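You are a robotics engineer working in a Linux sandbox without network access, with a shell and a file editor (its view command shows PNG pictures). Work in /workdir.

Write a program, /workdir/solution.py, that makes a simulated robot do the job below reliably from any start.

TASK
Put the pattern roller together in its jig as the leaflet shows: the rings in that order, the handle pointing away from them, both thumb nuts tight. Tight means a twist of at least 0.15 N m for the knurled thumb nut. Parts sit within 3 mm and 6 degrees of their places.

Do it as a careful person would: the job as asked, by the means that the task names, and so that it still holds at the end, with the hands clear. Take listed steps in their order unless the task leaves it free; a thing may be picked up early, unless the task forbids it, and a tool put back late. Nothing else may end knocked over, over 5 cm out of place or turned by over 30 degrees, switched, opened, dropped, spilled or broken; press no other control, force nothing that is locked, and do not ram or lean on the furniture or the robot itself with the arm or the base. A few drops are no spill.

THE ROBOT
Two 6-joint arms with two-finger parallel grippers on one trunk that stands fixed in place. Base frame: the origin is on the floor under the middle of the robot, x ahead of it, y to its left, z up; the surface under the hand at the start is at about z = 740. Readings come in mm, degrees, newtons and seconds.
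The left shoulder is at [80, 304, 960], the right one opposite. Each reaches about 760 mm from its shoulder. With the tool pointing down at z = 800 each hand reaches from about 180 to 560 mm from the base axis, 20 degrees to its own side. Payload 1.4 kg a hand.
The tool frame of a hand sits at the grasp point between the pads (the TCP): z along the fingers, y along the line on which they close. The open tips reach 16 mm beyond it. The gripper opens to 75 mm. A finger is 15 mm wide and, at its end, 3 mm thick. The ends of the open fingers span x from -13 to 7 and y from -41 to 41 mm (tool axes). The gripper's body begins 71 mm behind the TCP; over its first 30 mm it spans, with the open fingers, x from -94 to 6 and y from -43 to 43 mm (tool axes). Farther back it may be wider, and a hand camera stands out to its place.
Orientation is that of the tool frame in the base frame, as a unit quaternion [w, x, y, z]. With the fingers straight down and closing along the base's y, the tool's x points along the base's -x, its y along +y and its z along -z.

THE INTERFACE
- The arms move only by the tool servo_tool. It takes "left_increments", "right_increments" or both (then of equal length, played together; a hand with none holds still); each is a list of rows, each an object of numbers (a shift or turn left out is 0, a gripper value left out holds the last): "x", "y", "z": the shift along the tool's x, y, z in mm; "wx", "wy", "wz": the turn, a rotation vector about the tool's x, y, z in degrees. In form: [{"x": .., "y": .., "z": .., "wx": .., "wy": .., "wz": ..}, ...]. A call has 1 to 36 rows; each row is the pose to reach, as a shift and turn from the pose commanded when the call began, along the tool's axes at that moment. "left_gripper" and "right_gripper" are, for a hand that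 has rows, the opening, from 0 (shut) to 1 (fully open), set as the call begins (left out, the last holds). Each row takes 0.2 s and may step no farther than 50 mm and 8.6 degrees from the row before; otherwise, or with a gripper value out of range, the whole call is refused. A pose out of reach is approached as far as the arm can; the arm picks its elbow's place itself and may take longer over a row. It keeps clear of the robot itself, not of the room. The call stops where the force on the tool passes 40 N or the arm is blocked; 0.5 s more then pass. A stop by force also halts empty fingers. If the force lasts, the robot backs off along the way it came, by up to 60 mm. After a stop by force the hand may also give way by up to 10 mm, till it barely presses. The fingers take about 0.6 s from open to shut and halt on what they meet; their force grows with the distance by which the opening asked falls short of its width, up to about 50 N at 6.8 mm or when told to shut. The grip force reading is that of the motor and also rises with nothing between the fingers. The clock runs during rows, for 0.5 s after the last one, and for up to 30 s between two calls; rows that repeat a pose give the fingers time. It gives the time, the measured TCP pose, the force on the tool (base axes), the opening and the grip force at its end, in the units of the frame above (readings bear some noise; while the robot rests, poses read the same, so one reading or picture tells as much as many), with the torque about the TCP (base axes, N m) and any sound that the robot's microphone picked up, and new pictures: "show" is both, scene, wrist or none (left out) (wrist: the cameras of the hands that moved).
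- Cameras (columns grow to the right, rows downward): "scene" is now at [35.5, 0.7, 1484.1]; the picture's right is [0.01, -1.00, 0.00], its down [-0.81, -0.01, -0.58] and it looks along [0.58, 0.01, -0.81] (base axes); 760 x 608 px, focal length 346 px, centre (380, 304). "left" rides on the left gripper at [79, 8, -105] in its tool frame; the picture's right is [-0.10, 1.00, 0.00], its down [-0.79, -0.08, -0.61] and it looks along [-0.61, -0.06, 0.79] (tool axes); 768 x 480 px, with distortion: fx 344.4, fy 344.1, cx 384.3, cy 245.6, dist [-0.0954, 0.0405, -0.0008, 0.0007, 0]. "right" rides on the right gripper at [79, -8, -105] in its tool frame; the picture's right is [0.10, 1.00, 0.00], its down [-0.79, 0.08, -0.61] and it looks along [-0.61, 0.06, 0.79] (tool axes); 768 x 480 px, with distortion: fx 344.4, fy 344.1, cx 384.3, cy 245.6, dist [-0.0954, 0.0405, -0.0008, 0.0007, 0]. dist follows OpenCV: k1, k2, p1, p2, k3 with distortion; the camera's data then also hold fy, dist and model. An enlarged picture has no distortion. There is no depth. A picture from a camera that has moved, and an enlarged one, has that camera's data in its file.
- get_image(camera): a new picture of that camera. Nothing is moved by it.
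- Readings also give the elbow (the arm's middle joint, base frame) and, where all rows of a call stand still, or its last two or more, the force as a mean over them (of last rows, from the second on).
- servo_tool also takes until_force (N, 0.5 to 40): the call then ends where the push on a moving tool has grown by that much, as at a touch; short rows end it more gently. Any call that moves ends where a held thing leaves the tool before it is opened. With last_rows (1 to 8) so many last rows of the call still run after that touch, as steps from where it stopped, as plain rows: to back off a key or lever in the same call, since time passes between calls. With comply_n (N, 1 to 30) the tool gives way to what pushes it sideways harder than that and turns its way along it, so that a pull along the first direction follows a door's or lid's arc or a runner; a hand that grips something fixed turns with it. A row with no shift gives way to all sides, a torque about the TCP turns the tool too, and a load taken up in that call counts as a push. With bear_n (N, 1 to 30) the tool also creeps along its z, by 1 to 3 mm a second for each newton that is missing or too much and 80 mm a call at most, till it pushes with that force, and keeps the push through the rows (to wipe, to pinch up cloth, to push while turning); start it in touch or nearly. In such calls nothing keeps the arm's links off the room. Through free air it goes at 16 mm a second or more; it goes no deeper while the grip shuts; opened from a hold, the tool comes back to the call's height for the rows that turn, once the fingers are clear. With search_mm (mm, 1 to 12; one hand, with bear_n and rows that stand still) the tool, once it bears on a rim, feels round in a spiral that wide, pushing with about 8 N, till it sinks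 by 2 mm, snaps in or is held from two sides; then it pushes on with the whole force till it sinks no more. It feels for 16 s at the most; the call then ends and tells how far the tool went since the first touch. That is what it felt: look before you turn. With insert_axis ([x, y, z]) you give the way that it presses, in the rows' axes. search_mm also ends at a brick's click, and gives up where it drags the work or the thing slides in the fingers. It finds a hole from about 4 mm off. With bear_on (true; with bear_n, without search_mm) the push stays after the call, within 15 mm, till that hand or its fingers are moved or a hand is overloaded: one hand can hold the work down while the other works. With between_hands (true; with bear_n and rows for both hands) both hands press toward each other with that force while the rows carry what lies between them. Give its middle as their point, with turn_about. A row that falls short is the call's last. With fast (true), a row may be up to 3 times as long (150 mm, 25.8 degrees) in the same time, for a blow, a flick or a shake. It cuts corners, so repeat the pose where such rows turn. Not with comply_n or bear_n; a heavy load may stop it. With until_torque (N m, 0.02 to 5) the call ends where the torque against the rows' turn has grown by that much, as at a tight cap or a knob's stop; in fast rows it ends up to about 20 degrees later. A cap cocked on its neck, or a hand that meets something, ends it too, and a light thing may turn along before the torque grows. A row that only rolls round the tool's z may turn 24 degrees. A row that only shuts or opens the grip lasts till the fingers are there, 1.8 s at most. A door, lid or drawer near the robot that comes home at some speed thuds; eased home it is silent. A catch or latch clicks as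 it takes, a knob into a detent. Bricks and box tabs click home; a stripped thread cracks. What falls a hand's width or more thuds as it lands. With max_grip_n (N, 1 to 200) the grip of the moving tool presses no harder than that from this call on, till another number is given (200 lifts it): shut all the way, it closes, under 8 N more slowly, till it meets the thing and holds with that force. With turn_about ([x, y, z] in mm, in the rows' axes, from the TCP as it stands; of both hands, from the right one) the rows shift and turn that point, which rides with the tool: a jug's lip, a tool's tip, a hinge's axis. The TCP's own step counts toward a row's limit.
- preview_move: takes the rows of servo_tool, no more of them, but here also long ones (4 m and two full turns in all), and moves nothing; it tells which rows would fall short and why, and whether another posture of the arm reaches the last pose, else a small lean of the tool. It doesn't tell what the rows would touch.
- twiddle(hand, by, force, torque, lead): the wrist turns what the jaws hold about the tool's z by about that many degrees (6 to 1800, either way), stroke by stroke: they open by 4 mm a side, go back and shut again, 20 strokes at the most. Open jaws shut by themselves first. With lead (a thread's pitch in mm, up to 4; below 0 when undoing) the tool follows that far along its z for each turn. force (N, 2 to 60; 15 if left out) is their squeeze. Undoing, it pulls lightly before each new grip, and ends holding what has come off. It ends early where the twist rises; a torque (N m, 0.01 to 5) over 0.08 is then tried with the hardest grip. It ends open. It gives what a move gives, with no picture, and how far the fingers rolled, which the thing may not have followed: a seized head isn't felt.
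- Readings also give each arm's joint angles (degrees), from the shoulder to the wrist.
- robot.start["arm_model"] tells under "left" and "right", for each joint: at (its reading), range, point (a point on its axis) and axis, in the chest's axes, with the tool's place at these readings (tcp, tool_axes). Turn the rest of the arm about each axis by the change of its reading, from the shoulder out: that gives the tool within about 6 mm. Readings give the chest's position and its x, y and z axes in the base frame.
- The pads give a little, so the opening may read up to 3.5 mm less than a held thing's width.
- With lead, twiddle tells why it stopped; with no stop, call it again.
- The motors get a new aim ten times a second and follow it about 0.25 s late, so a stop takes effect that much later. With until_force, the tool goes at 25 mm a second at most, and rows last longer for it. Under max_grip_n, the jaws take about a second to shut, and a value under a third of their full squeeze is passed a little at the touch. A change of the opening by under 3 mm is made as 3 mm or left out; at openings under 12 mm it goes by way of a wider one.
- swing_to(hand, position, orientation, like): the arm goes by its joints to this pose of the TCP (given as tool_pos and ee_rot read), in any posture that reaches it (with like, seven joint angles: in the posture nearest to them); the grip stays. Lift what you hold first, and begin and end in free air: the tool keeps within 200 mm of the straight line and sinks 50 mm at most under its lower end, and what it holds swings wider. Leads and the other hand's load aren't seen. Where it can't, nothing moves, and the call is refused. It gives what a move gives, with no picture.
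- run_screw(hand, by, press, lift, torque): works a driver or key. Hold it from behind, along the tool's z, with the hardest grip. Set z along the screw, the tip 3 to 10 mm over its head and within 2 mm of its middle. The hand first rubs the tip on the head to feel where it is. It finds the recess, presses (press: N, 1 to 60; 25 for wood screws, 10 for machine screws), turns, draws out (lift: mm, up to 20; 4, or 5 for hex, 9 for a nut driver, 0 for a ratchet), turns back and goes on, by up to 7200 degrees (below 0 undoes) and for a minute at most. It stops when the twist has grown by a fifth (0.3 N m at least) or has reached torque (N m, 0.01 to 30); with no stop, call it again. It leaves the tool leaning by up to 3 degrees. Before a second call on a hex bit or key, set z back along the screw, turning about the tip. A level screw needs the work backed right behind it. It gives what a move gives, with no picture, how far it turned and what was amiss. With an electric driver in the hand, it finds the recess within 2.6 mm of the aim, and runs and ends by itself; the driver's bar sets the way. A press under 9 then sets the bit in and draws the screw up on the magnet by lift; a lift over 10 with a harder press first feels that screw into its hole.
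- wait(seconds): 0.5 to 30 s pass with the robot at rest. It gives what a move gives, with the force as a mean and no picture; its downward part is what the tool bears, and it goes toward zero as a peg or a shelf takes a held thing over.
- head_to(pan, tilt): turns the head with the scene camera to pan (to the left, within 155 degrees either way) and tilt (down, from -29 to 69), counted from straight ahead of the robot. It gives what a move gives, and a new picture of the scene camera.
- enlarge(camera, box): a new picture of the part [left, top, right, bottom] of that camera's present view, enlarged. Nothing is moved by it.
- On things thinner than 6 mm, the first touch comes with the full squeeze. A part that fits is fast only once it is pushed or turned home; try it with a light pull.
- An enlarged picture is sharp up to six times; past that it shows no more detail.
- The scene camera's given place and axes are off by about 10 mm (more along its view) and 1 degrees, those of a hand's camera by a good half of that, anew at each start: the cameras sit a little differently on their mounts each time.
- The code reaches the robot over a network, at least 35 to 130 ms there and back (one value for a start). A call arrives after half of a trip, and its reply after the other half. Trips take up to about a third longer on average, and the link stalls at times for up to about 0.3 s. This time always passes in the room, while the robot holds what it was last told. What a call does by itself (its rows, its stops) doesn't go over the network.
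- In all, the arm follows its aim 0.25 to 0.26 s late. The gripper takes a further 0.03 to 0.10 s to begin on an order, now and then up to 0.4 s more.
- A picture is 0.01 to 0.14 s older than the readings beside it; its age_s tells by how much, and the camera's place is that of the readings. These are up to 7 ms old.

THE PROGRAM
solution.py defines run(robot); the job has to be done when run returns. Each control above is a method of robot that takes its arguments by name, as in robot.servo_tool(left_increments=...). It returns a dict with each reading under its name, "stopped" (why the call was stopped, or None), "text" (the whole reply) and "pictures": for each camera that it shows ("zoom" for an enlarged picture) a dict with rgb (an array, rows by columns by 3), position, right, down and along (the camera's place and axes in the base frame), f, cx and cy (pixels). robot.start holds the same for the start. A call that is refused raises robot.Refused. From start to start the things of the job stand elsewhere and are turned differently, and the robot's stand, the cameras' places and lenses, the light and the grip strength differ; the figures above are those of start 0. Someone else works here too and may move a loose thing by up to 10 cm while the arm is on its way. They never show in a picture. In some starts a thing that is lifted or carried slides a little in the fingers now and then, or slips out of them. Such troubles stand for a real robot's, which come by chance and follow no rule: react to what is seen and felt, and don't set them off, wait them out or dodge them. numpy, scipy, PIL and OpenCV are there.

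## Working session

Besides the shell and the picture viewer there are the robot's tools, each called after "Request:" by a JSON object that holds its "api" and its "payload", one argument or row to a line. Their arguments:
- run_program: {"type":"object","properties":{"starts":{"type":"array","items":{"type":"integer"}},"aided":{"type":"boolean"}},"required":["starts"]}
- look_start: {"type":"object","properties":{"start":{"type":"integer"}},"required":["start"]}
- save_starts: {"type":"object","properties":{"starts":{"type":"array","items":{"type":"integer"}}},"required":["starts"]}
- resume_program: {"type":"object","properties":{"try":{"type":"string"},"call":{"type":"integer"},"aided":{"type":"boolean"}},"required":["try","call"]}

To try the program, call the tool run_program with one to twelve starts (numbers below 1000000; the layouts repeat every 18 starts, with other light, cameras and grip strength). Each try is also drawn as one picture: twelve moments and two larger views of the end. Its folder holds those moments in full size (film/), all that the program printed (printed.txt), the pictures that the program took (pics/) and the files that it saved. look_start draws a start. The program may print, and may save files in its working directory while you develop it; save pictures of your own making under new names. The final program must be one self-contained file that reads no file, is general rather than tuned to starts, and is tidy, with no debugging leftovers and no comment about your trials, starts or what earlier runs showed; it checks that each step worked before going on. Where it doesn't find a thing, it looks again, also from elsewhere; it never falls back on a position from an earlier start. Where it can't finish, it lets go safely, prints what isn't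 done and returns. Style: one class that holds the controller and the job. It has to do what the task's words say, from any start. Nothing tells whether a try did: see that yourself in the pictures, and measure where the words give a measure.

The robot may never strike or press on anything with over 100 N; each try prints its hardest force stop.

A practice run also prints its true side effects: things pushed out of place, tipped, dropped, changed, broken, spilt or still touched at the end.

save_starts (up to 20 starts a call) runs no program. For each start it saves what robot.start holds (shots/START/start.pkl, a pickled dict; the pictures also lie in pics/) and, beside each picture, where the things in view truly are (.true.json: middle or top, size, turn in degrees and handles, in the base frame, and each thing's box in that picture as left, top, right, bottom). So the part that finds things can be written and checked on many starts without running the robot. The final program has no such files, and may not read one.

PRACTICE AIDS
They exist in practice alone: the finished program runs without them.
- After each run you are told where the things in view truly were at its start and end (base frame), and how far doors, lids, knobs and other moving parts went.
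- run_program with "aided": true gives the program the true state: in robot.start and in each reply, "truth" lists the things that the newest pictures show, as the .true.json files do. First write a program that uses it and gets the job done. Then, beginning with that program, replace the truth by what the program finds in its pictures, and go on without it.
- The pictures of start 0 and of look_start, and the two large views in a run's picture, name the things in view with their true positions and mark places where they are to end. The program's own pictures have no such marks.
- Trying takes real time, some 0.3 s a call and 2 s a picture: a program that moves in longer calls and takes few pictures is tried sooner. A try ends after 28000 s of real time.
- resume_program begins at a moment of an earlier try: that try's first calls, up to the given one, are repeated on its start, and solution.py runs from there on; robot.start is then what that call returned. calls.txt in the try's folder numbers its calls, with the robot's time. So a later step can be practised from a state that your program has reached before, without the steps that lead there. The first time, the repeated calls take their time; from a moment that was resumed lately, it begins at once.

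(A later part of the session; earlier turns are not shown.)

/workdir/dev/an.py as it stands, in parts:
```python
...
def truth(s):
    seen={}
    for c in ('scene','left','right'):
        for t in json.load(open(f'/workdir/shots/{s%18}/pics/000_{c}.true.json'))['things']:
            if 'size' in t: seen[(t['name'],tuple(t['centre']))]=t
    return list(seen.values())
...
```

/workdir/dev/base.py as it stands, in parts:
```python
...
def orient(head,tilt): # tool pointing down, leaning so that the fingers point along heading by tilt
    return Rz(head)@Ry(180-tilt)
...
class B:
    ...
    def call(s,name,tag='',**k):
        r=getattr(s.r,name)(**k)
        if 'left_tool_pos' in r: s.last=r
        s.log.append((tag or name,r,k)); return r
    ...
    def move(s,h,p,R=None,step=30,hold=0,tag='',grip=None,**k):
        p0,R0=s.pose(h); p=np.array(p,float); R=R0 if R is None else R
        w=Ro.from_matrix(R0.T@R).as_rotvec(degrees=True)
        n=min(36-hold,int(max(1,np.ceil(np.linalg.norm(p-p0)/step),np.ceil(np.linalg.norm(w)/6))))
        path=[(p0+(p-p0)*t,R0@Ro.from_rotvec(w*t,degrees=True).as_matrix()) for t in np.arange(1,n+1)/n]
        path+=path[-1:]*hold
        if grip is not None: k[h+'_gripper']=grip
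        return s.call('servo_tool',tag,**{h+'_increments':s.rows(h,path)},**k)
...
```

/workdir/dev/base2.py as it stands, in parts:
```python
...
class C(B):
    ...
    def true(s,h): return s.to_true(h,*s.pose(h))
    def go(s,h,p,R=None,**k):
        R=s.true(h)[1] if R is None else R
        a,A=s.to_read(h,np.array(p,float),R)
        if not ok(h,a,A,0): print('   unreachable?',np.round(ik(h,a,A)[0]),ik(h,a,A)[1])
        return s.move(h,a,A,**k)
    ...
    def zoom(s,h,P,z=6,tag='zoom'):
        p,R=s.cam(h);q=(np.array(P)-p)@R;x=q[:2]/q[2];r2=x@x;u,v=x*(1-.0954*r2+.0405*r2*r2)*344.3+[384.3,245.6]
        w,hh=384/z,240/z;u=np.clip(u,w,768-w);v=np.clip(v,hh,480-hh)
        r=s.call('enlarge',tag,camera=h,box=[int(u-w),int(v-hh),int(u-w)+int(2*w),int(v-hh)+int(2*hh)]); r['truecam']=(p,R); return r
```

```bash
cd /workdir; cat dev/an.py dev/an3.py; cat dev/calib.txt; cat shots/0/pics/000_scene.true.json | head -60
```

```text
import pickle,json,sys,numpy as np,cv2
sys.path.insert(0,'/workdir/dev')
from kin import *
from scipy.optimize import least_squares
np.set_printoptions(precision=2,suppress=True,linewidth=200)
def proj(P,pos,R,c):
    q=(np.asarray(P,float)-pos)@R
    x=q[...,:2]/np.maximum(q[...,2:],1)
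    if c.get('dist') is not None:
        k=c['dist'];r2=np.minimum((x**2).sum(-1,keepdims=True),4); a,b=x[...,:1],x[...,1:]
        x=x*(1+k[0]*r2+k[1]*r2**2)+np.concatenate([2*k[2]*a*b+k[3]*(r2+2*a*a),k[2]*(r2+2*b*b)+2*k[3]*a*b],-1)
    return x*[c['f'],c.get('fy',c['f'])]+[c['cx'],c['cy']]
def camR(c):
    U,_,V=np.linalg.svd(np.array([c['right'],c['down'],c['along']]).T); return U@V
def truth(s):
    seen={}
    for c in ('scene','left','right'):
        for t in json.load(open(f'/workdir/shots/{s%18}/pics/000_{c}.true.json'))['things']:
            if 'size' in t: seen[(t['name'],tuple(t['centre']))]=t
    return list(seen.values())
def samp(im,uv):
    s=uv.shape[:-1]; u=uv.reshape(-1,uv.shape[-2],2).astype(np.float32)
    return cv2.remap(im,u[...,0],u[...,1],cv2.INTER_LINEAR,borderMode=cv2.BORDER_CONSTANT).reshape(s+im.shape[2:])
def rot(w): return Ro.from_rotvec(w,degrees=True).as_matrix()
def marks(T):
    M=[]
    for t in T:
        c=np.array(t['centre']);n=t['name']
        if t['tilt']: continue
        top=np.array([c[0],c[1],t['foot_top_z'][1]])
        if 'ring' in n: M.append((n.split()[0],top,8.,'w',1))
        if 'bush' in n: M.append(('white',top,4.5,'l',-1))
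        if 'nut' in n: M.append(('nut',top,3.1,'l',-1))
        if 'plate' in n:
            for s in(-1,1): M.append(('red',top+Rz(t['yaw'])@[25*s,0,0],3.4,'r',-1))
    return M
def circle(ch,c,pos,R,P,rad,pol,reach):
    g=np.arange(-reach-rad-3,reach+rad+3.01,0.4); X,Y=np.meshgrid(g,g)
    uv=proj(P+np.stack([X,Y,0*X],-1),pos,R,c)
    if uv[...,0].min()<0 or uv[...,1].min()<0 or uv[...,0].max()>767 or uv[...,1].max()>479: return None
    p=samp(ch,uv)
    k=np.arange(-rad-2.4,rad+2.41,0.4);r=np.hypot(*np.meshgrid(k,k))
    t=(np.tanh((rad-r)/0.6)*pol).astype(np.float32); m=(abs(r-rad)<2.4).astype(np.float32)
    s=cv2.matchTemplate(p,t,cv2.TM_CCOEFF_NORMED,mask=m); s[~np.isfinite(s)]=0
    s2=cv2.matchTemplate(p,(t-(t*m).sum()/m.sum())*m,cv2.TM_CCORR)/m.sum()
    j,i=np.unravel_index((s2*s.clip(0)).argmax(),s.shape)
    if s[j,i]<0.7 or s2[j,i]<10: return None
    Q=P+[g[i]-k[0],g[j]-k[0],0]
    a=np.linspace(0,2*np.pi,48,endpoint=False);n=np.stack([np.cos(a),np.sin(a),0*a],-1);o=np.arange(-2.4,2.41,.1)
    for it in range(3):
        pr=samp(ch,proj(Q+n[:,None]*(rad+o)[None,:,None],pos,R,c))
        d=(-pol*np.gradient(cv2.GaussianBlur(pr,(0,0),sigmaX=3,sigmaY=.5),axis=1)).clip(0)**3
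        e=(d*o).sum(1)/(d.sum(1)+1e-9)
        x=np.linalg.lstsq(np.c_[n[:,:2],np.ones(48)],e,rcond=None)[0]
        Q=Q+[x[0],x[1],0]
    rms=np.std(e-np.c_[n[:,:2],np.ones(48)]@x)
    if rms>0.35: return None
    return proj(Q,pos,R,c),rad+x[2],rms
def measure(c,M):
    im=c['rgb'].astype(np.float32); pos=np.array(c['position']);R=camR(c)
    hsv=cv2.cvtColor(c['rgb'],cv2.COLOR_RGB2HSV_FULL).astype(np.float32);H=hsv[...,0]*360/256;S=hsv[...,1]/255;V=hsv[...,2]
    def cl(h,w,s): return cv2.GaussianBlur(((abs((H-h+180)%360-180)<w)&(S>s)&(V>50)).astype(np.float32),(0,0),6)
    maps={'pink':cl(335,12,.5),'teal':cl(185,15,.5),'yellow':cl(42,8,.68),'red':cl(2,8,.5)};maps['nut']=maps['yellow']
    maps['white']=cv2.GaussianBlur(((S<.25)&(V>1.2*cv2.medianBlur(V.astype(np.uint8),41))).astype(np.float32),(0,0),5)
    g=np.arange(-7,7.1,.7);W=np.stack(np.meshgrid(g,g,np.arange(-8,8.1,1.3)),-1).reshape(-1,3)
    Rs=Ro.from_rotvec(W,degrees=True).as_matrix()
    sc=-0.002*(W**2).sum(1)
    for n,P,*_ in M:
        q=np.einsum('nij,i->nj',Rs,(P-[0,0,3]-pos)@R)
        sc+=np.sqrt(samp(maps[n],proj(q,np.zeros(3),np.eye(3),c)[None])[0])
    R=R@Rs[sc.argmax()]
    ch={'w':im.min(2),'l':im.mean(2),'r':im[...,0].copy()}
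    for reach in(9,5,3):
        obs=[(k,)+o for k,(n,P,rad,cn,pol) in enumerate(M) for o in [circle(ch[cn],c,pos,R,P,rad,pol,reach)] if o]
        if len(obs)<3: return obs,None
        P=np.array([M[o[0]][1] for o in obs]);uv=np.array([o[1] for o in obs])
        r=least_squares(lambda x:np.r_[(proj(P,pos+x[:3],rot(x[3:])@R,c)-uv).ravel(),(pos+x[:3]-c['position'])/30],np.zeros(6),loss='soft_l1')
        pos=pos+r.x[:3];R=rot(r.x[3:])@R
    e=np.linalg.norm(r.fun[:-3].reshape(-1,2),axis=1)
    return [o for o,d in zip(obs,e) if d<2.5],(pos,R,e)
if __name__=='__main__':
    for s in(0,8,10):
        L=pickle.load(open(f'runs/005_start{s}/log.pkl','rb'));M=marks(truth(s));D=[]
        for i,(tag,r,k) in enumerate(L):
            if tag in('view','rep'):
                h='left' if 'left_increments' in k else 'right';c=r['pictures'][h]
                obs,p=measure(c,M)
                D.append(dict(tag=tag,h=h,obs=obs,pnp=p,cam={a:b for a,b in c.items() if a!='rgb'},r={a:b for a,b in r.items() if a!='pictures'},prev={a:b for a,b in L[i-1][1].items() if a!='pictures'}))
        print(s,[len(d['obs']) for d in D]); print(np.median(np.concatenate([d['pnp'][2] for d in D if d['pnp']])))
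        for n in('pink','teal','yellow','white','nut','red'): print(n,np.median([o[2] for d in D for o in d['obs'] if M[o[0]][0]==n]),end='; ')
        pickle.dump((M,D),open(f'dev/cal{s}.pkl','wb'))
from an import *
MT={'left':(np.array([78.64,7.95,-104.93]),rot([-28.41,-31.39,91.76])),'right':(np.array([80.51,-7.82,-104.5]),rot([-30.55,-27.69,81.11]))}
TOOLV=np.array([44.0,0,166.3])
def chain(h,q):
    s=SG[h]
    A=Rz(s*q[0]); o1=np.array([60,-s*300,960.]); o2=o1+A@[20,0,0]; A2=A@Ry(q[1]); o3=o2+A2@[0,0,264]; A3=A2@Ry(q[2]); o4=o3+A3@[-60,0,245]
    B=A3@Ry(q[3]); o5=o4+B@[0,0,74]; C=B@Rx(s*(q[4]-90)); R=C@Rz(s*q[5]); p=o5+R@TOOLV
    ax=np.array([[0,0,s],A[:,1],A[:,1],A[:,1],s*B[:,0],s*R[:,2]]); o=np.array([o1,o2,o3,o4,o5,o5])
    com=[o1,(o2+o3)/2,(o3+o4)/2,o4+B@[0,0,50],o5+C@[0,0,20],o5+R@[5,0,70]];m=[0,1.4,1.0,.45,.4,.7]
    g=np.array([sum(ax[j]@np.cross(com[k]-o[j],[0,0,-9.81e-3*m[k]]) for k in range(j,6)) for j in range(6)])
    return p,R,g,ax,o
def q6(h,r): return np.array(r[h+'_joint angles'])[[0,1,3,4,5,6]]
def qcam(h,c):
    R=camR(c)@MT[h][1].T; p=c['position']-R@MT[h][0]
    return ik(h,p+R@[.3,0,0],R)[0]
def load(s,h):
    M,D=pickle.load(open(f'dev/cal{s}.pkl','rb'))
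    d=[x for x in D if x['h']==h and x['pnp'] and len(x['obs'])>=4]
    for x in d:
        x['q']=qcam(h,x['cam']); x['g']=chain(h,x['q'])[2]; x['dq']=q6(h,x['r'])-q6(h,x['prev'])
        x['P']=np.array([M[o[0]][1] for o in x['obs']]);x['uv']=np.array([o[1] for o in x['obs']])
        p,R,g,ax,o=chain(h,x['q'])
        F=np.array(x['r'][h+'_wrist_force']);T=np.array(x['r'][h+'_ft_torque'])
        x['tau']=np.array([ax[j]@(np.cross(p-o[j],F)/1000+T) for j in range(6)])
    return d
SZ=dict(off=6,mount=6,grav=6,back=6,gain=6,base=6,tau=6,sin=12,gs=6)
def fit(d,h,use,show=True):
    names=list(use); n=sum(SZ[k] for k in names)
    def un(x):
        o={k:np.zeros(SZ[k]) for k in SZ};i=0
        for k in names:o[k]=x[i:i+SZ[k]];i+=SZ[k]
        return o
    q0=np.mean([x['q'] for x in d],0)
    def pose(o,x):
        a=np.radians(x['q'])
        q=x['q']+o['off']+o['grav']*x['g']+o['back']*np.tanh(x['dq']/.3)+o['gain']*(x['q']-q0)/100+o['tau']*x['tau']+o['sin'][:6]*np.sin(a)+o['sin'][6:]*np.cos(a)+o['gs']*np.tanh(x['g']/.05)
        p,R=fk(h,q); p=p-R@[.3,0,0]
        b0=np.array([60,-SG[h]*300,900.]);Rb=rot(o['base'][3:]);p=b0+o['base'][:3]+Rb@(p-b0);R=Rb@R
        return p+R@(MT[h][0]+o['mount'][:3]),R@rot(o['mount'][3:])@MT[h][1]
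    def res(v):
        o=un(v);return np.concatenate([(proj(x['P'],*pose(o,x),x['cam'])-x['uv']).ravel() for x in d]+[v*.1])
    r=least_squares(res,np.zeros(n),loss='soft_l1');o=un(r.x)
    E=np.array([np.r_[x['pnp'][0]-pose(o,x)[0],Ro.from_matrix(x['pnp'][1]@pose(o,x)[1].T).as_rotvec(degrees=True)] for x in d if len(x['obs'])>=6])
    print(h,use,'px rms %.2f'%np.sqrt((r.fun[:-n]**2).mean()),'pose',E.std(0))
    if show:
        for k in names: print('      ',k,o[k])
    return o
if __name__=='__main__':
  for s in(0,8,10):
    for h in SG:
        d=load(s,h);print('==',s,len(d))
        fit(d,h,['off','mount'],0)
        fit(d,h,['off','mount','grav'],0)
        fit(d,h,['off','mount','grav','back'],0)
        fit(d,h,['off','mount','grav','back','base'],0)
        fit(d,h,['off','mount','grav','back','gain','base'],1)
CAL={(0, 'left'): {'off': [0.004, -0.184, 0.38, -3.029, 0.05, 2.957], 'mount': [7.741, -1.169, -6.775, 0.052, 0.112, 0.527], 'grav': [-0.0, 0.076, 0.212, 0.471, 0.484, 0.314], 'base': [-5.586, 1.381, -1.597, 0.221, -1.38, 0.012]}, (0, 'right'): {'off': [0.228, 0.48, 1.882, 1.619, 2.623, -4.325], 'mount': [2.533, -1.358, -13.0, 0.326, -0.052, -1.403], 'grav': [0.0, 0.033, -0.374, 0.925, 0.975, 1.636], 'base': [6.898, 8.46, -7.261, 0.027, -1.233, 0.232]}, (8, 'left'): {'off': [-0.207, 0.745, 0.324, -1.319, -1.469, -3.296], 'mount': [-2.457, 1.23, 1.006, 0.035, 0.055, 0.195], 'grav': [0.0, 0.037, 0.135, 0.844, 1.525, 2.878], 'base': [-0.613, 0.417, 1.794, 0.073, -1.482, 0.2]}, (8, 'right'): {'off': [0.11, 0.059, -0.046, 0.469, 1.036, 1.428], 'mount': [-5.925, 0.844, 6.607, -0.433, -0.375, 0.307], 'grav': [0.0, 0.019, 0.031, 0.467, 0.524, 1.362], 'base': [2.572, 0.709, -3.105, -0.136, -0.532, 0.101]}, (10, 'left'): {'off': [0.153, -0.17, -0.637, -2.182, 1.349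, 3.86], 'mount': [1.114, -2.677, 5.944, -0.647, -0.256, 2.135], 'grav': [-0.0, 0.047, 0.212, 0.536, 1.059, 0.239], 'base': [-7.137, -0.056, 0.097, 0.0, -0.532, -0.153]}, (10, 'right'): {'off': [0.029, -0.129, 1.54, 0.066, 0.507, -2.961], 'mount': [4.384, -2.294, -1.482, -0.107, 0.25, 1.503], 'grav': [0.0, 0.004, -0.335, 0.851, 0.76, 1.274], 'base': [-0.661, 1.872, -4.548, -0.165, -0.275, 0.042]}}
{"time_s": 0.0, "things": [{"name": "white bush", "centre": [335.0, 240.0, 756.0], "size": [22.0, 22.0, 8.0], "yaw": -90.0, "tilt": 0, "foot_top_z": [752.0, 760.0], "box": [261, 375, 272, 386]}, {"name": "teal pattern ring", "centre": [554.0, 357.0, 760.0], "size": [40.0, 40.0, 16.0], "yaw": 101.0, "tilt": 0, "foot_top_z": [752.0, 768.0], "box": [228, 292, 245, 307]}, {"name": "yellow pattern ring", "centre": [467.0, 230.0, 760.0], "size": [40.0, 40.0, 16.0], "yaw": -115.0, "tilt": 0, "foot_top_z": [752.0, 768.0], "box": [271, 320, 289, 337]}, {"name": "pink pattern ring", "centre": [328.0, 321.0, 760.0], "size": [40.0, 40.0, 16.0], "yaw": -123.0, "tilt": 0, "foot_top_z": [752.0, 768.0], "box": [218, 372, 239, 392]}, {"name": "pink pattern ring", "centre": [390.0, 245.0, 760.0], "size": [40.0, 40.0, 16.0], "yaw": 171.0, "tilt": 0, "foot_top_z": [752.0, 768.0], "box": [258, 348, 278, 367]}, {"name": "teal pattern ring", "centre": [534.0, 458.0, 760.0], "size": [40.0, 40.0, 16.0], "yaw": 172.0, "tilt": 0, "foot_top_z": [752.0, 768.0], "box": [186, 298, 204, 314]}, {"name": "yellow pattern ring", "centre": [395.0, 340.0, 760.0], "size": [40.0, 40.0, 16.0], "yaw": -90.0, "tilt": 0, "foot_top_z": [752.0, 768.0], "box": [218, 346, 237, 364]}, {"name": "white bush", "centre": [556.0, 156.0, 756.0], "size": [22.0, 22.0, 8.0], "yaw": -52.0, "tilt": 0, "foot_top_z": [752.0, 760.0], "box":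 [311, 296, 319, 305]}, {"name": "black sleeve", "centre": [394.0, -157.0, 774.0], "size": [18.0, 18.0, 44.0], "yaw": -148.0, "tilt": 0, "foot_top_z": [752.0, 796.0], "box": [438, 346, 449, 361]}, {"name": "black sleeve", "centre": [503.0, -193.0, 774.0], "size": [18.0, 18.0, 44.0], "yaw": 90.0, "tilt": 0, "foot_top_z": [752.0, 796.0], "box": [448, 306, 458, 322]}, {"name": "wooden handle", "centre": [306.0, -98.0, 764.0], "size": [126.0, 24.0, 24.0], "yaw": 158.0, "tilt": 0, "foot_top_z": [751.0, 776.0], "box": [406, 364, 433, 421]}, {"name": "side plate", "centre": [400.0, -80.0, 761.0], "size": [76.0, 26.0, 8.0], "yaw": -87.0, "tilt": 0, "foot_top_z": [757.0, 765.0], "box": [392, 347, 426, 360]}, {"name": "knurled thumb nut", "centre": [313.0, 169.0, 759.0], "size": [24.0, 24.0, 14.0], "yaw": -179.0, "tilt": 0, "foot_top_z": [752.0, 766.0], "box": [290, 383, 302, 395]}, {"name": "knurled thumb nut", "centre": [379.0, 50.0, 759.0], "size": [24.0, 24.0, 14.0], "yaw": -16.0, "tilt": 0, "foot_top_z": [752.0, 766.0], "box": [347, 356, 358, 367]}, {"name": "roller frame", "centre": [470.0, 140.0, 823.0], "size": [76.0, 26.0, 142.0], "yaw": -90.0, "tilt": 0, "foot_top_z": [752.0, 894.0], "box": [296, 294, 330, 333]}, {"name": "roller project board", "centre": [435.0, 120.0, 753.0], "size": [760.0, 300.0, 26.0], "yaw": -90.0, "tilt": 0, "foot_top_z": [740.0, 766.0], "box": [141, 292, 494, 406]}]}
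```

View /workdir/start0/pics/000_scene.png

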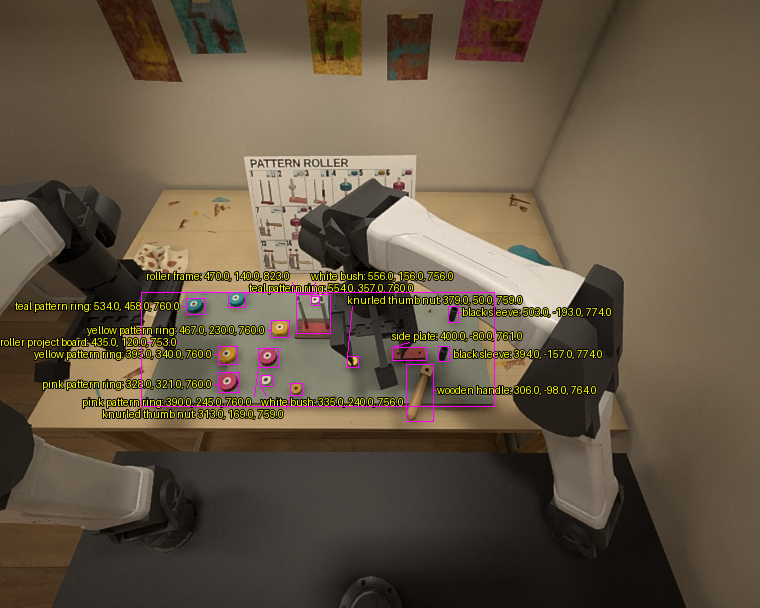

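```bash
cd /workdir; ls runs/003_start1 runs/003_start1/pics runs/006_start10/pics pics; cat solution.py | tail -60; cat dev/mont.py
```

```text
pics:
m.png
m2.png

runs/003_start1:
calls.txt
film
film.png
pics
printed.txt
solution.py

runs/003_start1/pics:
000_left.json
000_left.png
000_right.json
000_right.png
000_scene.json
000_scene.png
003_scene.json
003_scene.png
004_zoom.json
004_zoom.png
005_zoom.json
005_zoom.png
006_zoom.json
006_zoom.png
007_zoom.json
007_zoom.png
008_zoom.json
008_zoom.png
009_zoom.json
009_zoom.png
010_zoom.json
010_zoom.png
011_zoom.json
011_zoom.png

runs/006_start10/pics:
000_left.json
000_left.png
000_right.json
000_right.png
000_scene.json
000_scene.png
008_zoom.json
008_zoom.png
013_zoom.json
013_zoom.png
018_zoom.json
018_zoom.png
023_zoom.json
023_zoom.png
028_zoom.json
028_zoom.png
033_zoom.json
033_zoom.png
038_zoom.json
038_zoom.png
043_zoom.json
043_zoom.png
048_zoom.json
048_zoom.png
052_zoom.json
052_zoom.png
056_zoom.json
056_zoom.png
057_zoom.json
057_zoom.png
058_zoom.json
058_zoom.png
059_left.json
059_left.png
061_zoom.json
061_zoom.png
062_left.json
062_left.png
063_zoom.json
063_zoom.png
064_left.json
064_left.png
065_zoom.json
065_zoom.png
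066_left.json
066_left.png
068_zoom.json
068_zoom.png
070_left.json
070_left.png
150_zoom.json
150_zoom.png
154_zoom.json
154_zoom.png
159_zoom.json
159_zoom.png
163_zoom.json
163_zoom.png
168_zoom.json
168_zoom.png
172_zoom.json
172_zoom.png
177_zoom.json
177_zoom.png
        b0=np.array([60,-SG[h]*300,900.]);Rb=rot(o['base'][3:]); return b0+o['base'][:3]+Rb@(p-b0),Rb@R
    def to_read(s,h,p,R):
        a,A=np.array(p,float),R
        for i in range(5):
            t,T=s.to_true(h,a,A); a=a+p-t; A=R@T.T@A
        return a,A
    def true(s,h): return s.to_true(h,*s.pose(h))
    def go(s,h,p,R=None,**k):
        R=s.true(h)[1] if R is None else R
        a,A=s.to_read(h,np.array(p,float),R)
        if not ok(h,a,A,0): print('   unreachable?',np.round(ik(h,a,A)[0]),ik(h,a,A)[1])
        return s.move(h,a,A,**k)
    def cam(s,h):
        p,R=s.true(h);m=s.cal[h]['mount']; return p+R@(MT[h][0]+m[:3]),R@rot(m[3:])@MT[h][1]
    def zoom(s,h,P,z=6,tag='zoom'):
        p,R=s.cam(h);q=(np.array(P)-p)@R;x=q[:2]/q[2];r2=x@x;u,v=x*(1-.0954*r2+.0405*r2*r2)*344.3+[384.3,245.6]
        w,hh=384/z,240/z;u=np.clip(u,w,768-w);v=np.clip(v,hh,480-hh)
        r=s.call('enlarge',tag,camera=h,box=[int(u-w),int(v-hh),int(u-w)+int(2*w),int(v-hh)+int(2*hh)]); r['truecam']=(p,R); return r
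def run(robot):
    b=C(robot,10); out=open('out.txt','w')
    def P(*a): print(*a,file=out)
    for h,y in (('left',450),('right',-450)):
        b.move(h,[230,y,1020],orient(0,0))
    def look(h,name,T,head,tilts,z,up=30):
        for a in tilts:
            R=orient(head,a); p=np.array(T)+R@[-.6,0,.8]*-up
            p[2]=max(p[2],T[2]+25)
            pp=b.true(h)[0]
            b.go(h,[pp[0],pp[1],max(pp[2],860)]); b.go(h,[p[0],p[1],max(p[2],860)],R)
            b.go(h,p,R,hold=2)
            b.zoom(h,T,z,name)
    h='left'
    b.go(h,[330,330,900],orient(0,0))
    look(h,'teal',[293,318,762],0,[-30,25],2.6)
    look(h,'yellow',[365,295,762],0,[-30,25],2.6)
    look(h,'pink',[292,113,762],-30,[-30,25],2.6)
    look(h,'bush',[389,130,757],-30,[-10,25],4.5)
    look(h,'nut',[379,83,760],-30,[-10,38],4.5)
    b.go(h,[330,200,950],orient(-30,25))
    b.go(h,[465,105,925],orient(-25,25),hold=2)
    b.zoom(h,[470,115,882],3.5,'tipL');b.zoom(h,[470,65,882],3.5,'tipR');b.zoom(h,[470,90,760],2.5,'jig')
    for g in(0.6,0.3,0,1):
        b.call('servo_tool','fing',left_increments=[{}]*4,left_gripper=g,show='wrist')
        p,R=b.true(h); b.zoom(h,p+R@[0,0,5],2.5 if g>.5 else 5,'fingz')
    b.go(h,[400,200,950],orient(-25,25))
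    r=b.call('get_image',camera='left'); P('get_image keys',list(r))
    for i in range(3):
        r=b.call('wait',seconds=.5); P('wait',r['left_tool_pos'],r['left_ee_rot'],r['left_wrist_force'])
    for ax in 'xyz':
        for d in [.5]*6+[-.5]*10+[.5]*4:
            r=b.call('servo_tool',left_increments=[{ax:d}]);P(ax,d,r['time_s'],r['left_tool_pos'],r['left_wrist_force'],r['left_joint angles'])
    b.move(h,[230,450,1020],orient(0,0))
    h='right'
    b.go(h,[330,-230,900],orient(0,0))
    look(h,'plate',[400,-130,763],30,[-20,25],1.6)
    look(h,'sleeve',[454,-111,780],20,[-10,30],2.6,45)
    look(h,'head',[525-37,-268+35,768],0,[-5,30],3)
    look(h,'handle',[525,-268,764],45,[10],1.3,60)
    b.move(h,[230,-450,1020],orient(0,0))
    b.save()
import sys
from PIL import Image,ImageDraw
def mont(files,out,cols=3,scale=1.0):
    ims=[Image.open(f).convert('RGB') for f in files]
    w=int(max(i.width for i in ims)*scale);h=int(max(i.height for i in ims)*scale)
    W=Image.new('RGB',(cols*w,((len(ims)+cols-1)//cols)*h))
    for k,(i,f) in enumerate(zip(ims,files)):
        i=i.resize((int(i.width*scale),int(i.height*scale)),Image.LANCZOS)
        ImageDraw.Draw(i).text((4,4),'/'.join(f.split('/')[-3:]),fill=(255,255,0))
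        W.paste(i,((k%cols)*w,(k//cols)*h))
    W.save(out)
if __name__=='__main__':
    mont(sys.argv[3:],'/workdir/pics/m.png',int(sys.argv[1]),float(sys.argv[2]))
```

```bash
cd /workdir; python3 dev/mont.py 3 0.66 runs/003_start1/pics/00[3-9]_*.png runs/003_start1/pics/01[01]_*.png; cp pics/m.png pics/m2.png; python3 dev/mont.py 4 0.5 runs/006_start10/pics/0[0-9][0-9]_zoom.png runs/006_start10/pics/1*_zoom.png
```

```text
(no output)
```

View /workdir/pics/m2.png

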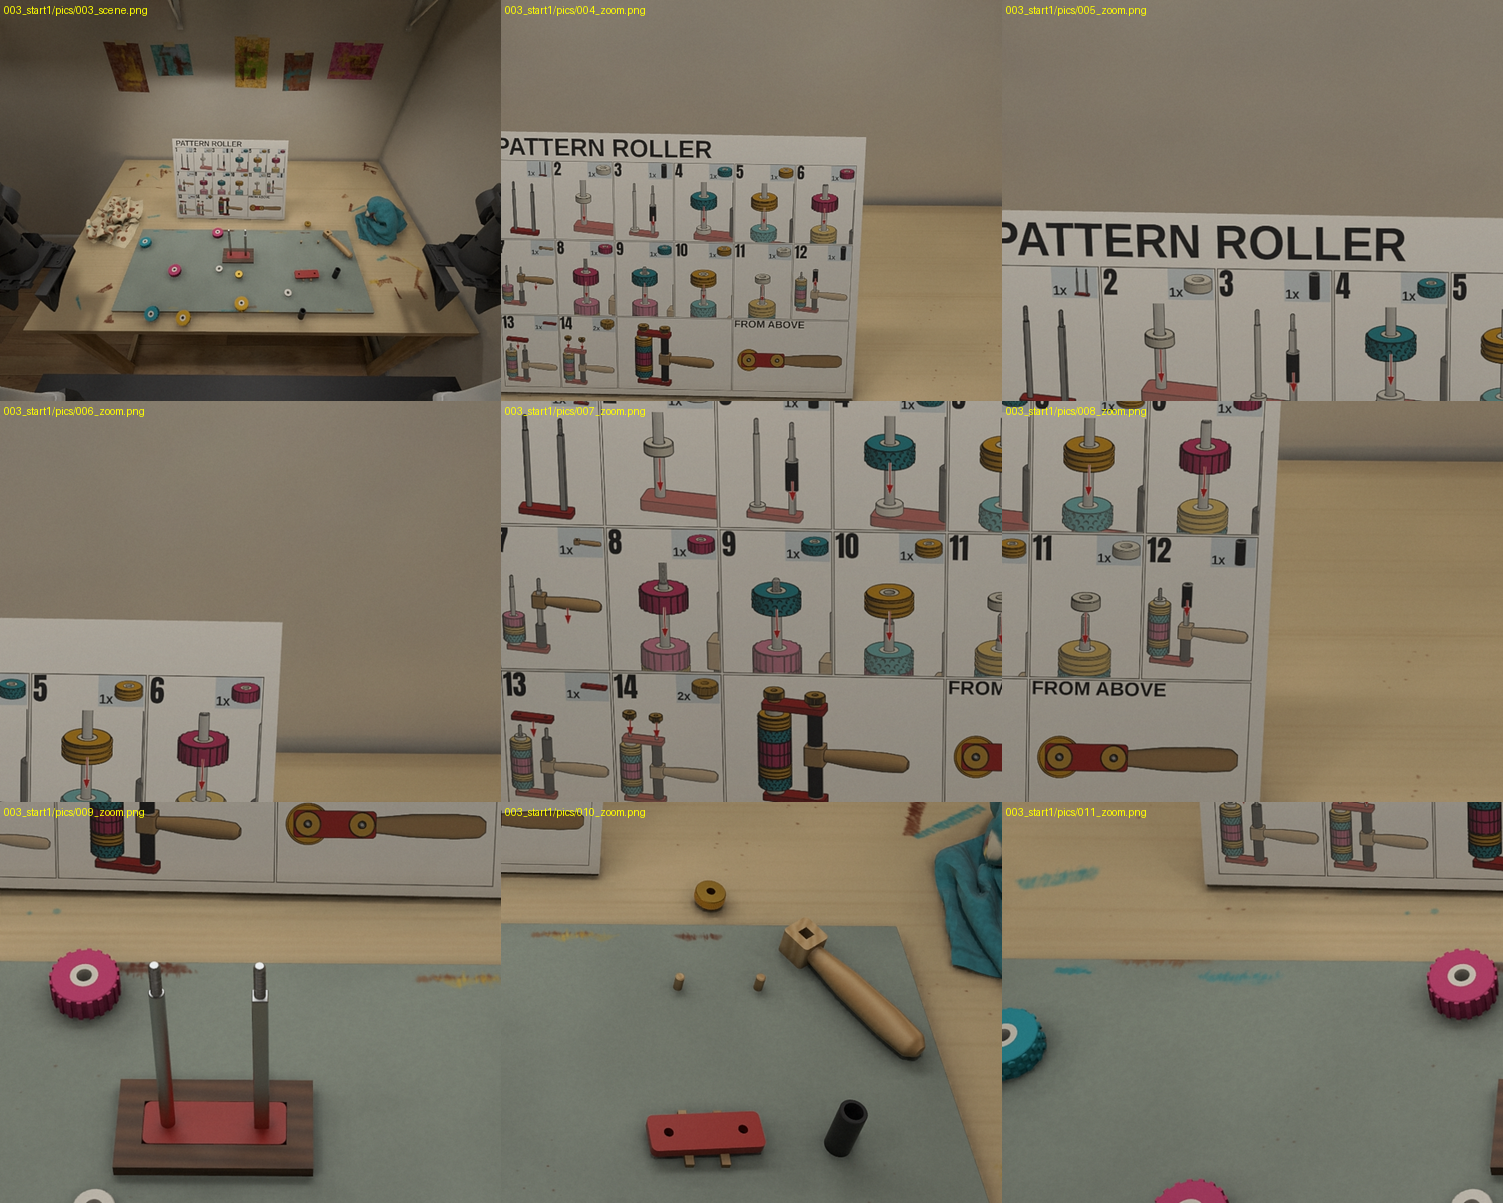

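View /workdir/pics/m.png

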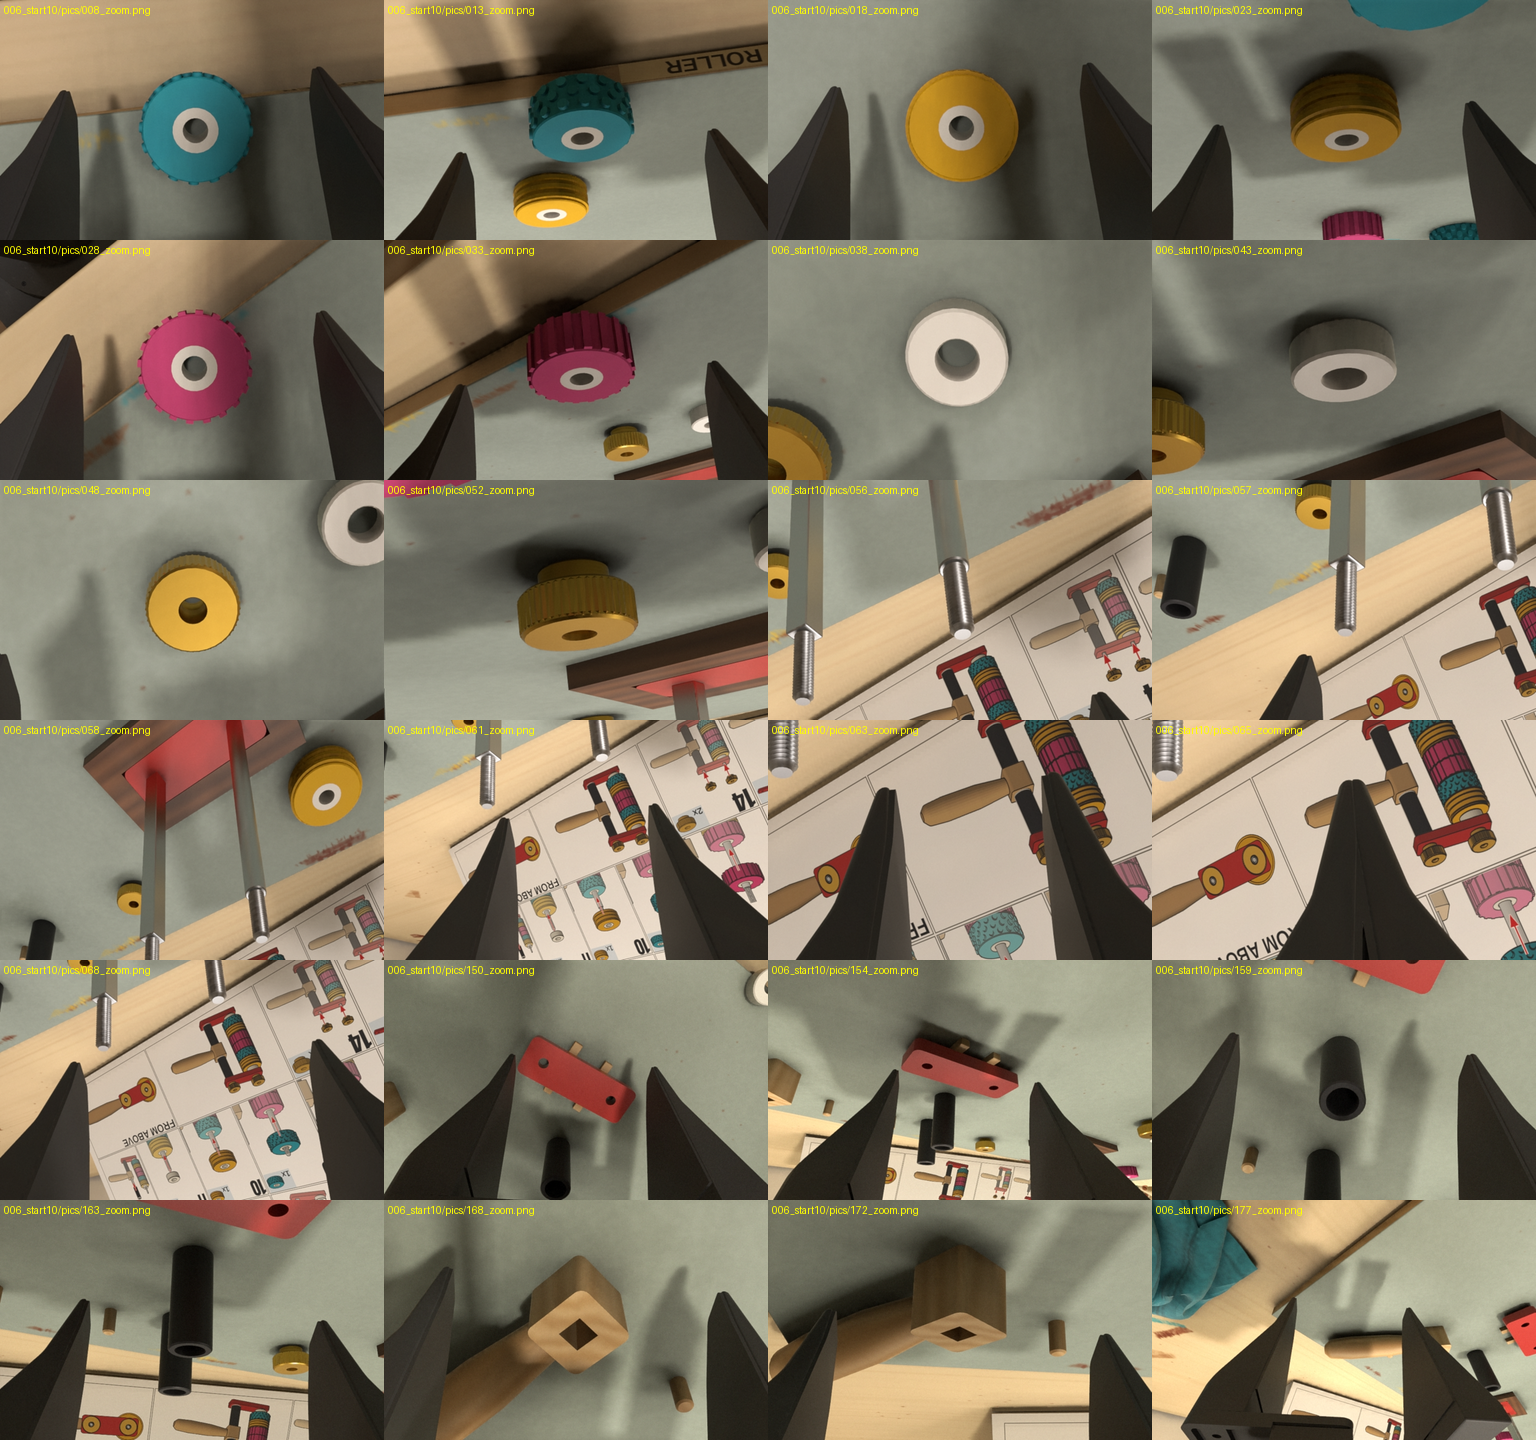

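```bash
cd /workdir; cat > dev/x1.py <<'EOF'
import builtins
OUT=open('out.txt','w')
def P(*a): print(*a,file=OUT,flush=True)
np.set_printoptions(precision=1,suppress=True,linewidth=200)
class X(C):
    def st(s,h,tag=''):
        r=s.last;p,R=s.true(h)
        P(tag,'t%.1f'%r['time_s'],p,'F',np.array(r[h+'_wrist_force']),'T',r[h+'_ft_torque'],'w',r[h+'_gripper_width'],r[h+'_grip_force'],r['stopped'])
    def find(s,h,name,near):
        r=s.call('get_image',camera=h)
        T=r['truth']; T=T['things'] if isinstance(T,dict) else T
        c=[t for t in T if name in t['name']]
        if not c:
            r=s.call('get_image',camera='scene');T=r['truth']; T=T['things'] if isinstance(T,dict) else T
            c=[t for t in T if name in t['name']]
        if not c: return None
        return min(c,key=lambda t:np.linalg.norm(np.array(t['centre'])-near))
    def grip(s,h,g,n=4,**k): return s.call('servo_tool',**{h+'_increments':[{}]*n,h+'_gripper':g},**k)
    def pick(s,h,c,z0,head,a,w,up=1.5,**k):
        R=orient(head,a); tip=R@[6 if a>0 else -9,0,16]
        p=np.array([c[0],c[1],z0+up])-tip
        q=s.true(h)[0]; s.go(h,[q[0],q[1],950]); s.go(h,[p[0],p[1],950],R,grip=min(1,(w+22)/75))
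        s.go(h,p+[0,0,25],R); s.go(h,p+[0,0,25],R); s.zoom(h,[c[0],c[1],z0+5],3)
        s.go(h,p,R,step=8,until_force=12);s.st(h,'down')
        s.grip(h,0,**k); s.st(h,'shut'); 
        s.go(h,s.true(h)[0]+[0,0,30],R,step=15); s.st(h,'lift');s.zoom(h,s.true(h)[0],3)
        s.go(h,[p[0],p[1],950],R)
    def over(s,h,name,T,R):
        T=np.array(T,float)
        s.go(h,[T[0],T[1],950],R)
        for i in range(4):
            t=s.find(h,name,s.true(h)[0]); e=T-t['centre']; P('   over',t['centre'],t['tilt'],t['yaw'],e)
            if np.abs(e).max()<.6: break
            s.go(h,s.true(h)[0]+e)
        s.zoom(h,T,3)
    def down(s,h,name,d,step=2,**k):
        r=s.go(h,s.true(h)[0]-[0,0,d],step=step,**k); s.st(h,'down %g'%d)
        t=s.find(h,name,s.true(h)[0]); P('      ',t and (t['centre'],t['tilt'],t['yaw'])); return r
def run(robot):
    b=X(robot,10)
    for h,y in (('left',450),('right',-450)): b.move(h,[230,y,1020],orient(0,0))
    h='left'; R=orient(-25,30)
    for name,c,H,w,off in (('bush',[389,130],8,22,0),('teal',[293,318],16,40,0),('yellow',[365,295],16,40,1.5),('pink',[292,113],16,40,-1.5)):
        P('=====',name)
        b.pick(h,c,752,-25,30,w,max_grip_n=25)
        b.over(h,name,[470,115+off,894+H/2+4],R)
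        for d in (6,6,6,6,6,10,20):
            r=b.down(h,name,d,until_force=8)
            if r['stopped']: P(r['text']); break
        b.zoom(h,b.true(h)[0],3)
        r=b.grip(h,(w+14)/75); P(r['text']); b.zoom(h,[470,115,800],2)
        t=b.find(h,name,[470,115,800]); P('      released',t and (t['centre'],t['tilt'],t['yaw']))
        p=b.true(h)[0]; b.go(h,[p[0],p[1],950])
    b.move(h,[230,450,1020],orient(0,0))
EOF
cat dev/base.py dev/calib.txt dev/base2.py dev/x1.py > solution.py; python3 -c "import ast;ast.parse(open('solution.py').read())"; python3 - <<'EOF'
import sys;sys.path.insert(0,'/workdir/dev')
from an import truth
for t in truth(10): print(t['name'],t['centre'],t['yaw'],t['tilt'])
EOF
```

```text
white bush [287.0, -65.0, 756.0] -73.0 0
teal pattern ring [293.0, 318.0, 760.0] 14.0 0
yellow pattern ring [527.0, 142.0, 760.0] 45.0 0
pink pattern ring [510.0, 289.0, 760.0] 116.0 0
pink pattern ring [292.0, 113.0, 760.0] 31.0 0
teal pattern ring [560.0, 365.0, 760.0] -143.0 0
yellow pattern ring [365.0, 295.0, 760.0] 149.0 0
white bush [389.0, 130.0, 756.0] 130.0 0
black sleeve [516.0, -93.0, 774.0] 14.0 0
black sleeve [454.0, -111.0, 774.0] -18.0 0
wooden handle [525.0, -268.0, 764.0] -44.0 0
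side plate [400.0, -130.0, 761.0] -87.0 0
knurled thumb nut [529.0, -6.0, 759.0] 78.0 0
knurled thumb nut [379.0, 83.0, 759.0] 61.0 0
roller frame [470.0, 90.0, 823.0] -90.0 0
roller project board [435.0, 70.0, 753.0] -90.0 0
```

Request:
{"api": "run_program", "payload": {
  "starts": [10],
  "aided": true
}}

```text
start 10: the program crashed; ended at 54 s after 54 calls; force stops 0; side effects: none; picture: runs/007_start10/film.png
truly, at the start (base frame, mm): white bush middle [287.0, -65.0, 756.0], turned -73.0 degrees; teal pattern ring middle [293.0, 318.0, 760.0], turned 14.0 degrees; yellow pattern ring middle [527.0, 142.0, 760.0], turned 45.0 degrees; pink pattern ring middle [510.0, 289.0, 760.0], turned 116.0 degrees; pink pattern ring middle [292.0, 113.0, 760.0], turned 31.0 degrees; teal pattern ring middle [560.0, 365.0, 760.0], turned -143.0 degrees; yellow pattern ring middle [365.0, 295.0, 760.0], turned 149.0 degrees; white bush middle [389.0, 130.0, 756.0], turned 130.0 degrees; black sleeve middle [516.0, -93.0, 774.0], turned 14.0 degrees; black sleeve middle [454.0, -111.0, 774.0], turned -18.0 degrees; wooden handle middle [525.0, -268.0, 764.0], turned -44.0 degrees; side plate middle [400.0, -130.0, 761.0], turned -87.0 degrees; knurled thumb nut middle [529.0, -6.0, 759.0], turned 78.0 degrees; knurled thumb nut middle [379.0, 83.0, 759.0], turned 61.0 degrees; roller frame middle [470.0, 90.0, 823.0], turned -90.0 degrees; roller project board middle [435.0, 70.0, 753.0], turned -90.0 degrees
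truly, at the end (base frame, mm): white bush middle [287.0, -65.0, 756.0], turned -73.0 degrees; teal pattern ring middle [293.0, 318.0, 760.0], turned 14.0 degrees; yellow pattern ring middle [527.0, 142.0, 760.0], turned 45.0 degrees; pink pattern ring middle [510.0, 289.0, 760.0], turned 116.0 degrees; pink pattern ring middle [292.0, 113.0, 760.0], turned 30.0 degrees; yellow pattern ring middle [365.0, 295.0, 760.0], turned 149.0 degrees; white bush middle [470.0, 115.0, 764.0], turned 146.0 degrees; black sleeve middle [516.0, -93.0, 774.0], turned 14.0 degrees; black sleeve middle [454.0, -111.0, 774.0], turned -18.0 degrees; wooden handle middle [525.0, -268.0, 764.0], turned -44.0 degrees; side plate middle [400.0, -130.0, 761.0], turned -87.0 degrees; knurled thumb nut middle [529.0, -6.0, 759.0], turned 78.0 degrees; knurled thumb nut middle [379.0, 83.0, 759.0], turned 61.0 degrees; roller frame middle [470.0, 90.0, 823.0], turned -90.0 degrees; roller project board middle [435.0, 70.0, 753.0], turned -90.0 degrees; roller leaflet middle [745.0, 31.0, 873.0], turned -78.0 degrees
   unreachable? [ 54.  51.  14.  90. 103.  23.] 898.3429995330627
   unreachable? [39. 57. 14. 82. 96.  9.] 2313.1059328145634
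Traceback (most recent call last):
  File "solution.py", line 139, in run
    b.over(h,name,[470,115+off,894+H/2+4],R)
    ~~~~~~^^^^^^^^^^^^^^^^^^^^^^^^^^^^^^^^^^
  File "solution.py", line 127, in over
    s.go(h,s.true(h)[0]+e)
    ~~~~^^^^^^^^^^^^^^^^^^
  File "solution.py", line 87, in go
    return s.move(h,a,A,**k)
           ~~~~~~^^^^^^^^^^^
  File "solution.py", line 59, in move
    return s.call('servo_tool',tag,**{h+'_increments':s.rows(h,path)},**k)
           ~~~~~~^^^^^^^^^^^^^^^^^^^^^^^^^^^^^^^^^^^^^^^^^^^^^^^^^^^^^^^^^
  File "solution.py", line 42, in call
    r=getattr(s.r,name)(**k)
Refused: -1518.0557936365856 is not a number from -1500 to 1500
```

```bash
cd /workdir; cat runs/007_start10/out.txt; python3 dev/mont.py 3 0.6 runs/007_start10/pics/*_zoom.png
```

```text
===== bush
down t12.0 [386.4 130.9 769.8] F [-1.2  1.   1.8] T [-0.02, 0.04, -0.03] w 44.1 0.1 None
shut t14.8 [387.3 131.  769.3] F [-1.2  0.1  1.9] T [0.01, 0.08, -0.02] w 19.5 25.4 None
lift t16.0 [385.8 131.  797.9] F [-1.5  1.  -1.8] T [-0.04, -0.08, -0.06] w 19.5 25.5 None
   over [475.0, 114.0, 942.0] 1 130.0 [ -5.   1. -40.]
   over [469.0, 117.0, 903.0] 1 130.0 [ 1. -2. -1.]
   over [470.0, 117.0, 901.0] 0 130.0 [ 0. -2.  1.]
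   over [470.0, 115.0, 901.0] 1 130.0 [0. 0. 1.]
down 6 t24.6 [466.  113.6 907.7] F [-0.3  0.3  1.7] T [0.06, 0.02, 0.0] w 19.5 25.5 None
       ([470.0, 114.0, 897.0], 1, 130.0)
down 6 t26.1 [466.5 113.4 902.7] F [ 0.8 -0.5  1.7] T [0.02, 0.0, -0.02] w 19.5 25.7 None
       ([471.0, 113.0, 892.0], 1, 130.0)
down 6 t27.7 [466.3 113.1 896. ] F [1.  0.  1.3] T [0.04, 0.06, -0.05] w 19.5 26.2 None
       ([471.0, 113.0, 885.0], 1, 130.0)
down 6 t29.2 [466.3 113.8 889.3] F [0.5 0.3 0.6] T [0.03, 0.07, -0.01] w 19.5 25.7 None
       ([470.0, 113.0, 878.0], 1, 130.0)
down 6 t30.8 [470.3 112.9 888. ] F [ 2.  -0.2  5.7] T [-0.03, 0.07, -0.03] w 19.5 25.0 None
       ([476.0, 113.0, 877.0], 2, 130.0)
down 10 t32.4 [477.3 113.2 888.9] F [-3.2  1.9 -0.8] T [0.02, -0.07, 0.04] w 19.5 25.5 stopped in row 5 (left hand): the force on the tool changed by as much as was asked; the commanded pose now lies on the row's line, as far along as the tool got
       ([483.0, 114.0, 878.0], 3, 131.0)
time_s: 32.4
left_tool_pos: [481.7, 116.0, 887.3]
left_ee_rot: [0.265, 0.238, 0.933, -0.054]
left_wrist_force: [-3.2, 1.9, -0.8]
left_ft_torque: [0.02, -0.07, 0.04]
left_gripper_width: 19.5
left_grip_force: 25.5
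left_joint angles: [23.6, 25.6, 0.0, 97.3, 25.7, 88.9, -4.7]
left_elbow: [183.0, 246.0, 1198.0]
right_tool_pos: [229.2, -449.8, 1020.6]
right_ee_rot: [0.002, 0.0, 1.0, -0.003]
right_wrist_force: [-0.1, -0.8, 0.1]
right_ft_torque: [0.02, -0.01, -0.03]
right_gripper_width: 75.0
right_grip_force: 0.0
right_joint angles: [-35.1, -2.2, 0.0, 97.5, 84.4, 90.1, -35.0]
right_elbow: [68.0, -306.0, 1223.9]
left joints allow a turn about the tool's z of: [110.0, -120.0]
chest position: [0.0, -0.0, 960.2]
chest axes: [[1.0, 0.0, 0.0], [0.0, 1.0, 0.0], [0.0, 0.0, 1.0]]
head pan, tilt: [2.9, 61.8]
stopped in row 5 (left hand): the force on the tool changed by as much as was asked; the commanded pose now lies on the row's line, as far along as the tool got
time_s: 34.2
left_tool_pos: [480.5, 116.2, 886.1]
left_ee_rot: [0.264, 0.238, 0.933, -0.054]
left_wrist_force: [1.6, 0.2, 1.3]
left_mean force: [0.98, 0.09, 0.48]
left_ft_torque: [0.02, -0.05, 0.01]
left_gripper_width: 35.5
left_grip_force: 0.1
left_joint angles: [23.6, 25.5, 0.0, 97.6, 25.6, 88.9, -4.6]
left_elbow: [183.0, 246.0, 1198.0]
right_tool_pos: [229.2, -449.8, 1020.6]
right_ee_rot: [0.002, 0.001, 1.0, -0.003]
right_wrist_force: [0.5, 0.2, 0.2]
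right_mean force: [0.26, -0.44, 0.49]
right_ft_torque: [0.0, -0.01, 0.0]
right_gripper_width: 75.0
right_grip_force: 0.1
right_joint angles: [-35.1, -2.2, 0.0, 97.5, 84.4, 90.1, -35.0]
right_elbow: [68.0, -306.0, 1223.9]
left joints allow a turn about the tool's z of: [110.0, -120.0]
chest position: [0.0, -0.0, 960.2]
chest axes: [[1.0, 0.0, 0.0], [0.0, 1.0, 0.0], [0.0, 0.0, 1.0]]
head pan, tilt: [2.9, 61.8]
      released ([470.0, 115.0, 764.0], 0, 146.0)
===== teal
down t42.8 [288.2 318.2 805.5] F [ 0.1 -0.5  2.6] T [0.02, 0.02, 0.06] w 61.5 0.0 None
shut t47.0 [288.2 318.  805.5] F [ 0.2 -0.5 -0.3] T [-0.03, -0.02, 0.0] w 0.0 40.2 None
lift t48.2 [287.6 318.8 834.2] F [ 0.7 -0.3 -3. ] T [0.01, -0.08, -0.01] w 0.0 41.2 None
   over [560.0, 365.0, 760.0] 0 -143.0 [ -90. -250.  146.]
   over [293.0, 318.0, 760.0] 0 14.0 [ 177. -203.  146.]
```

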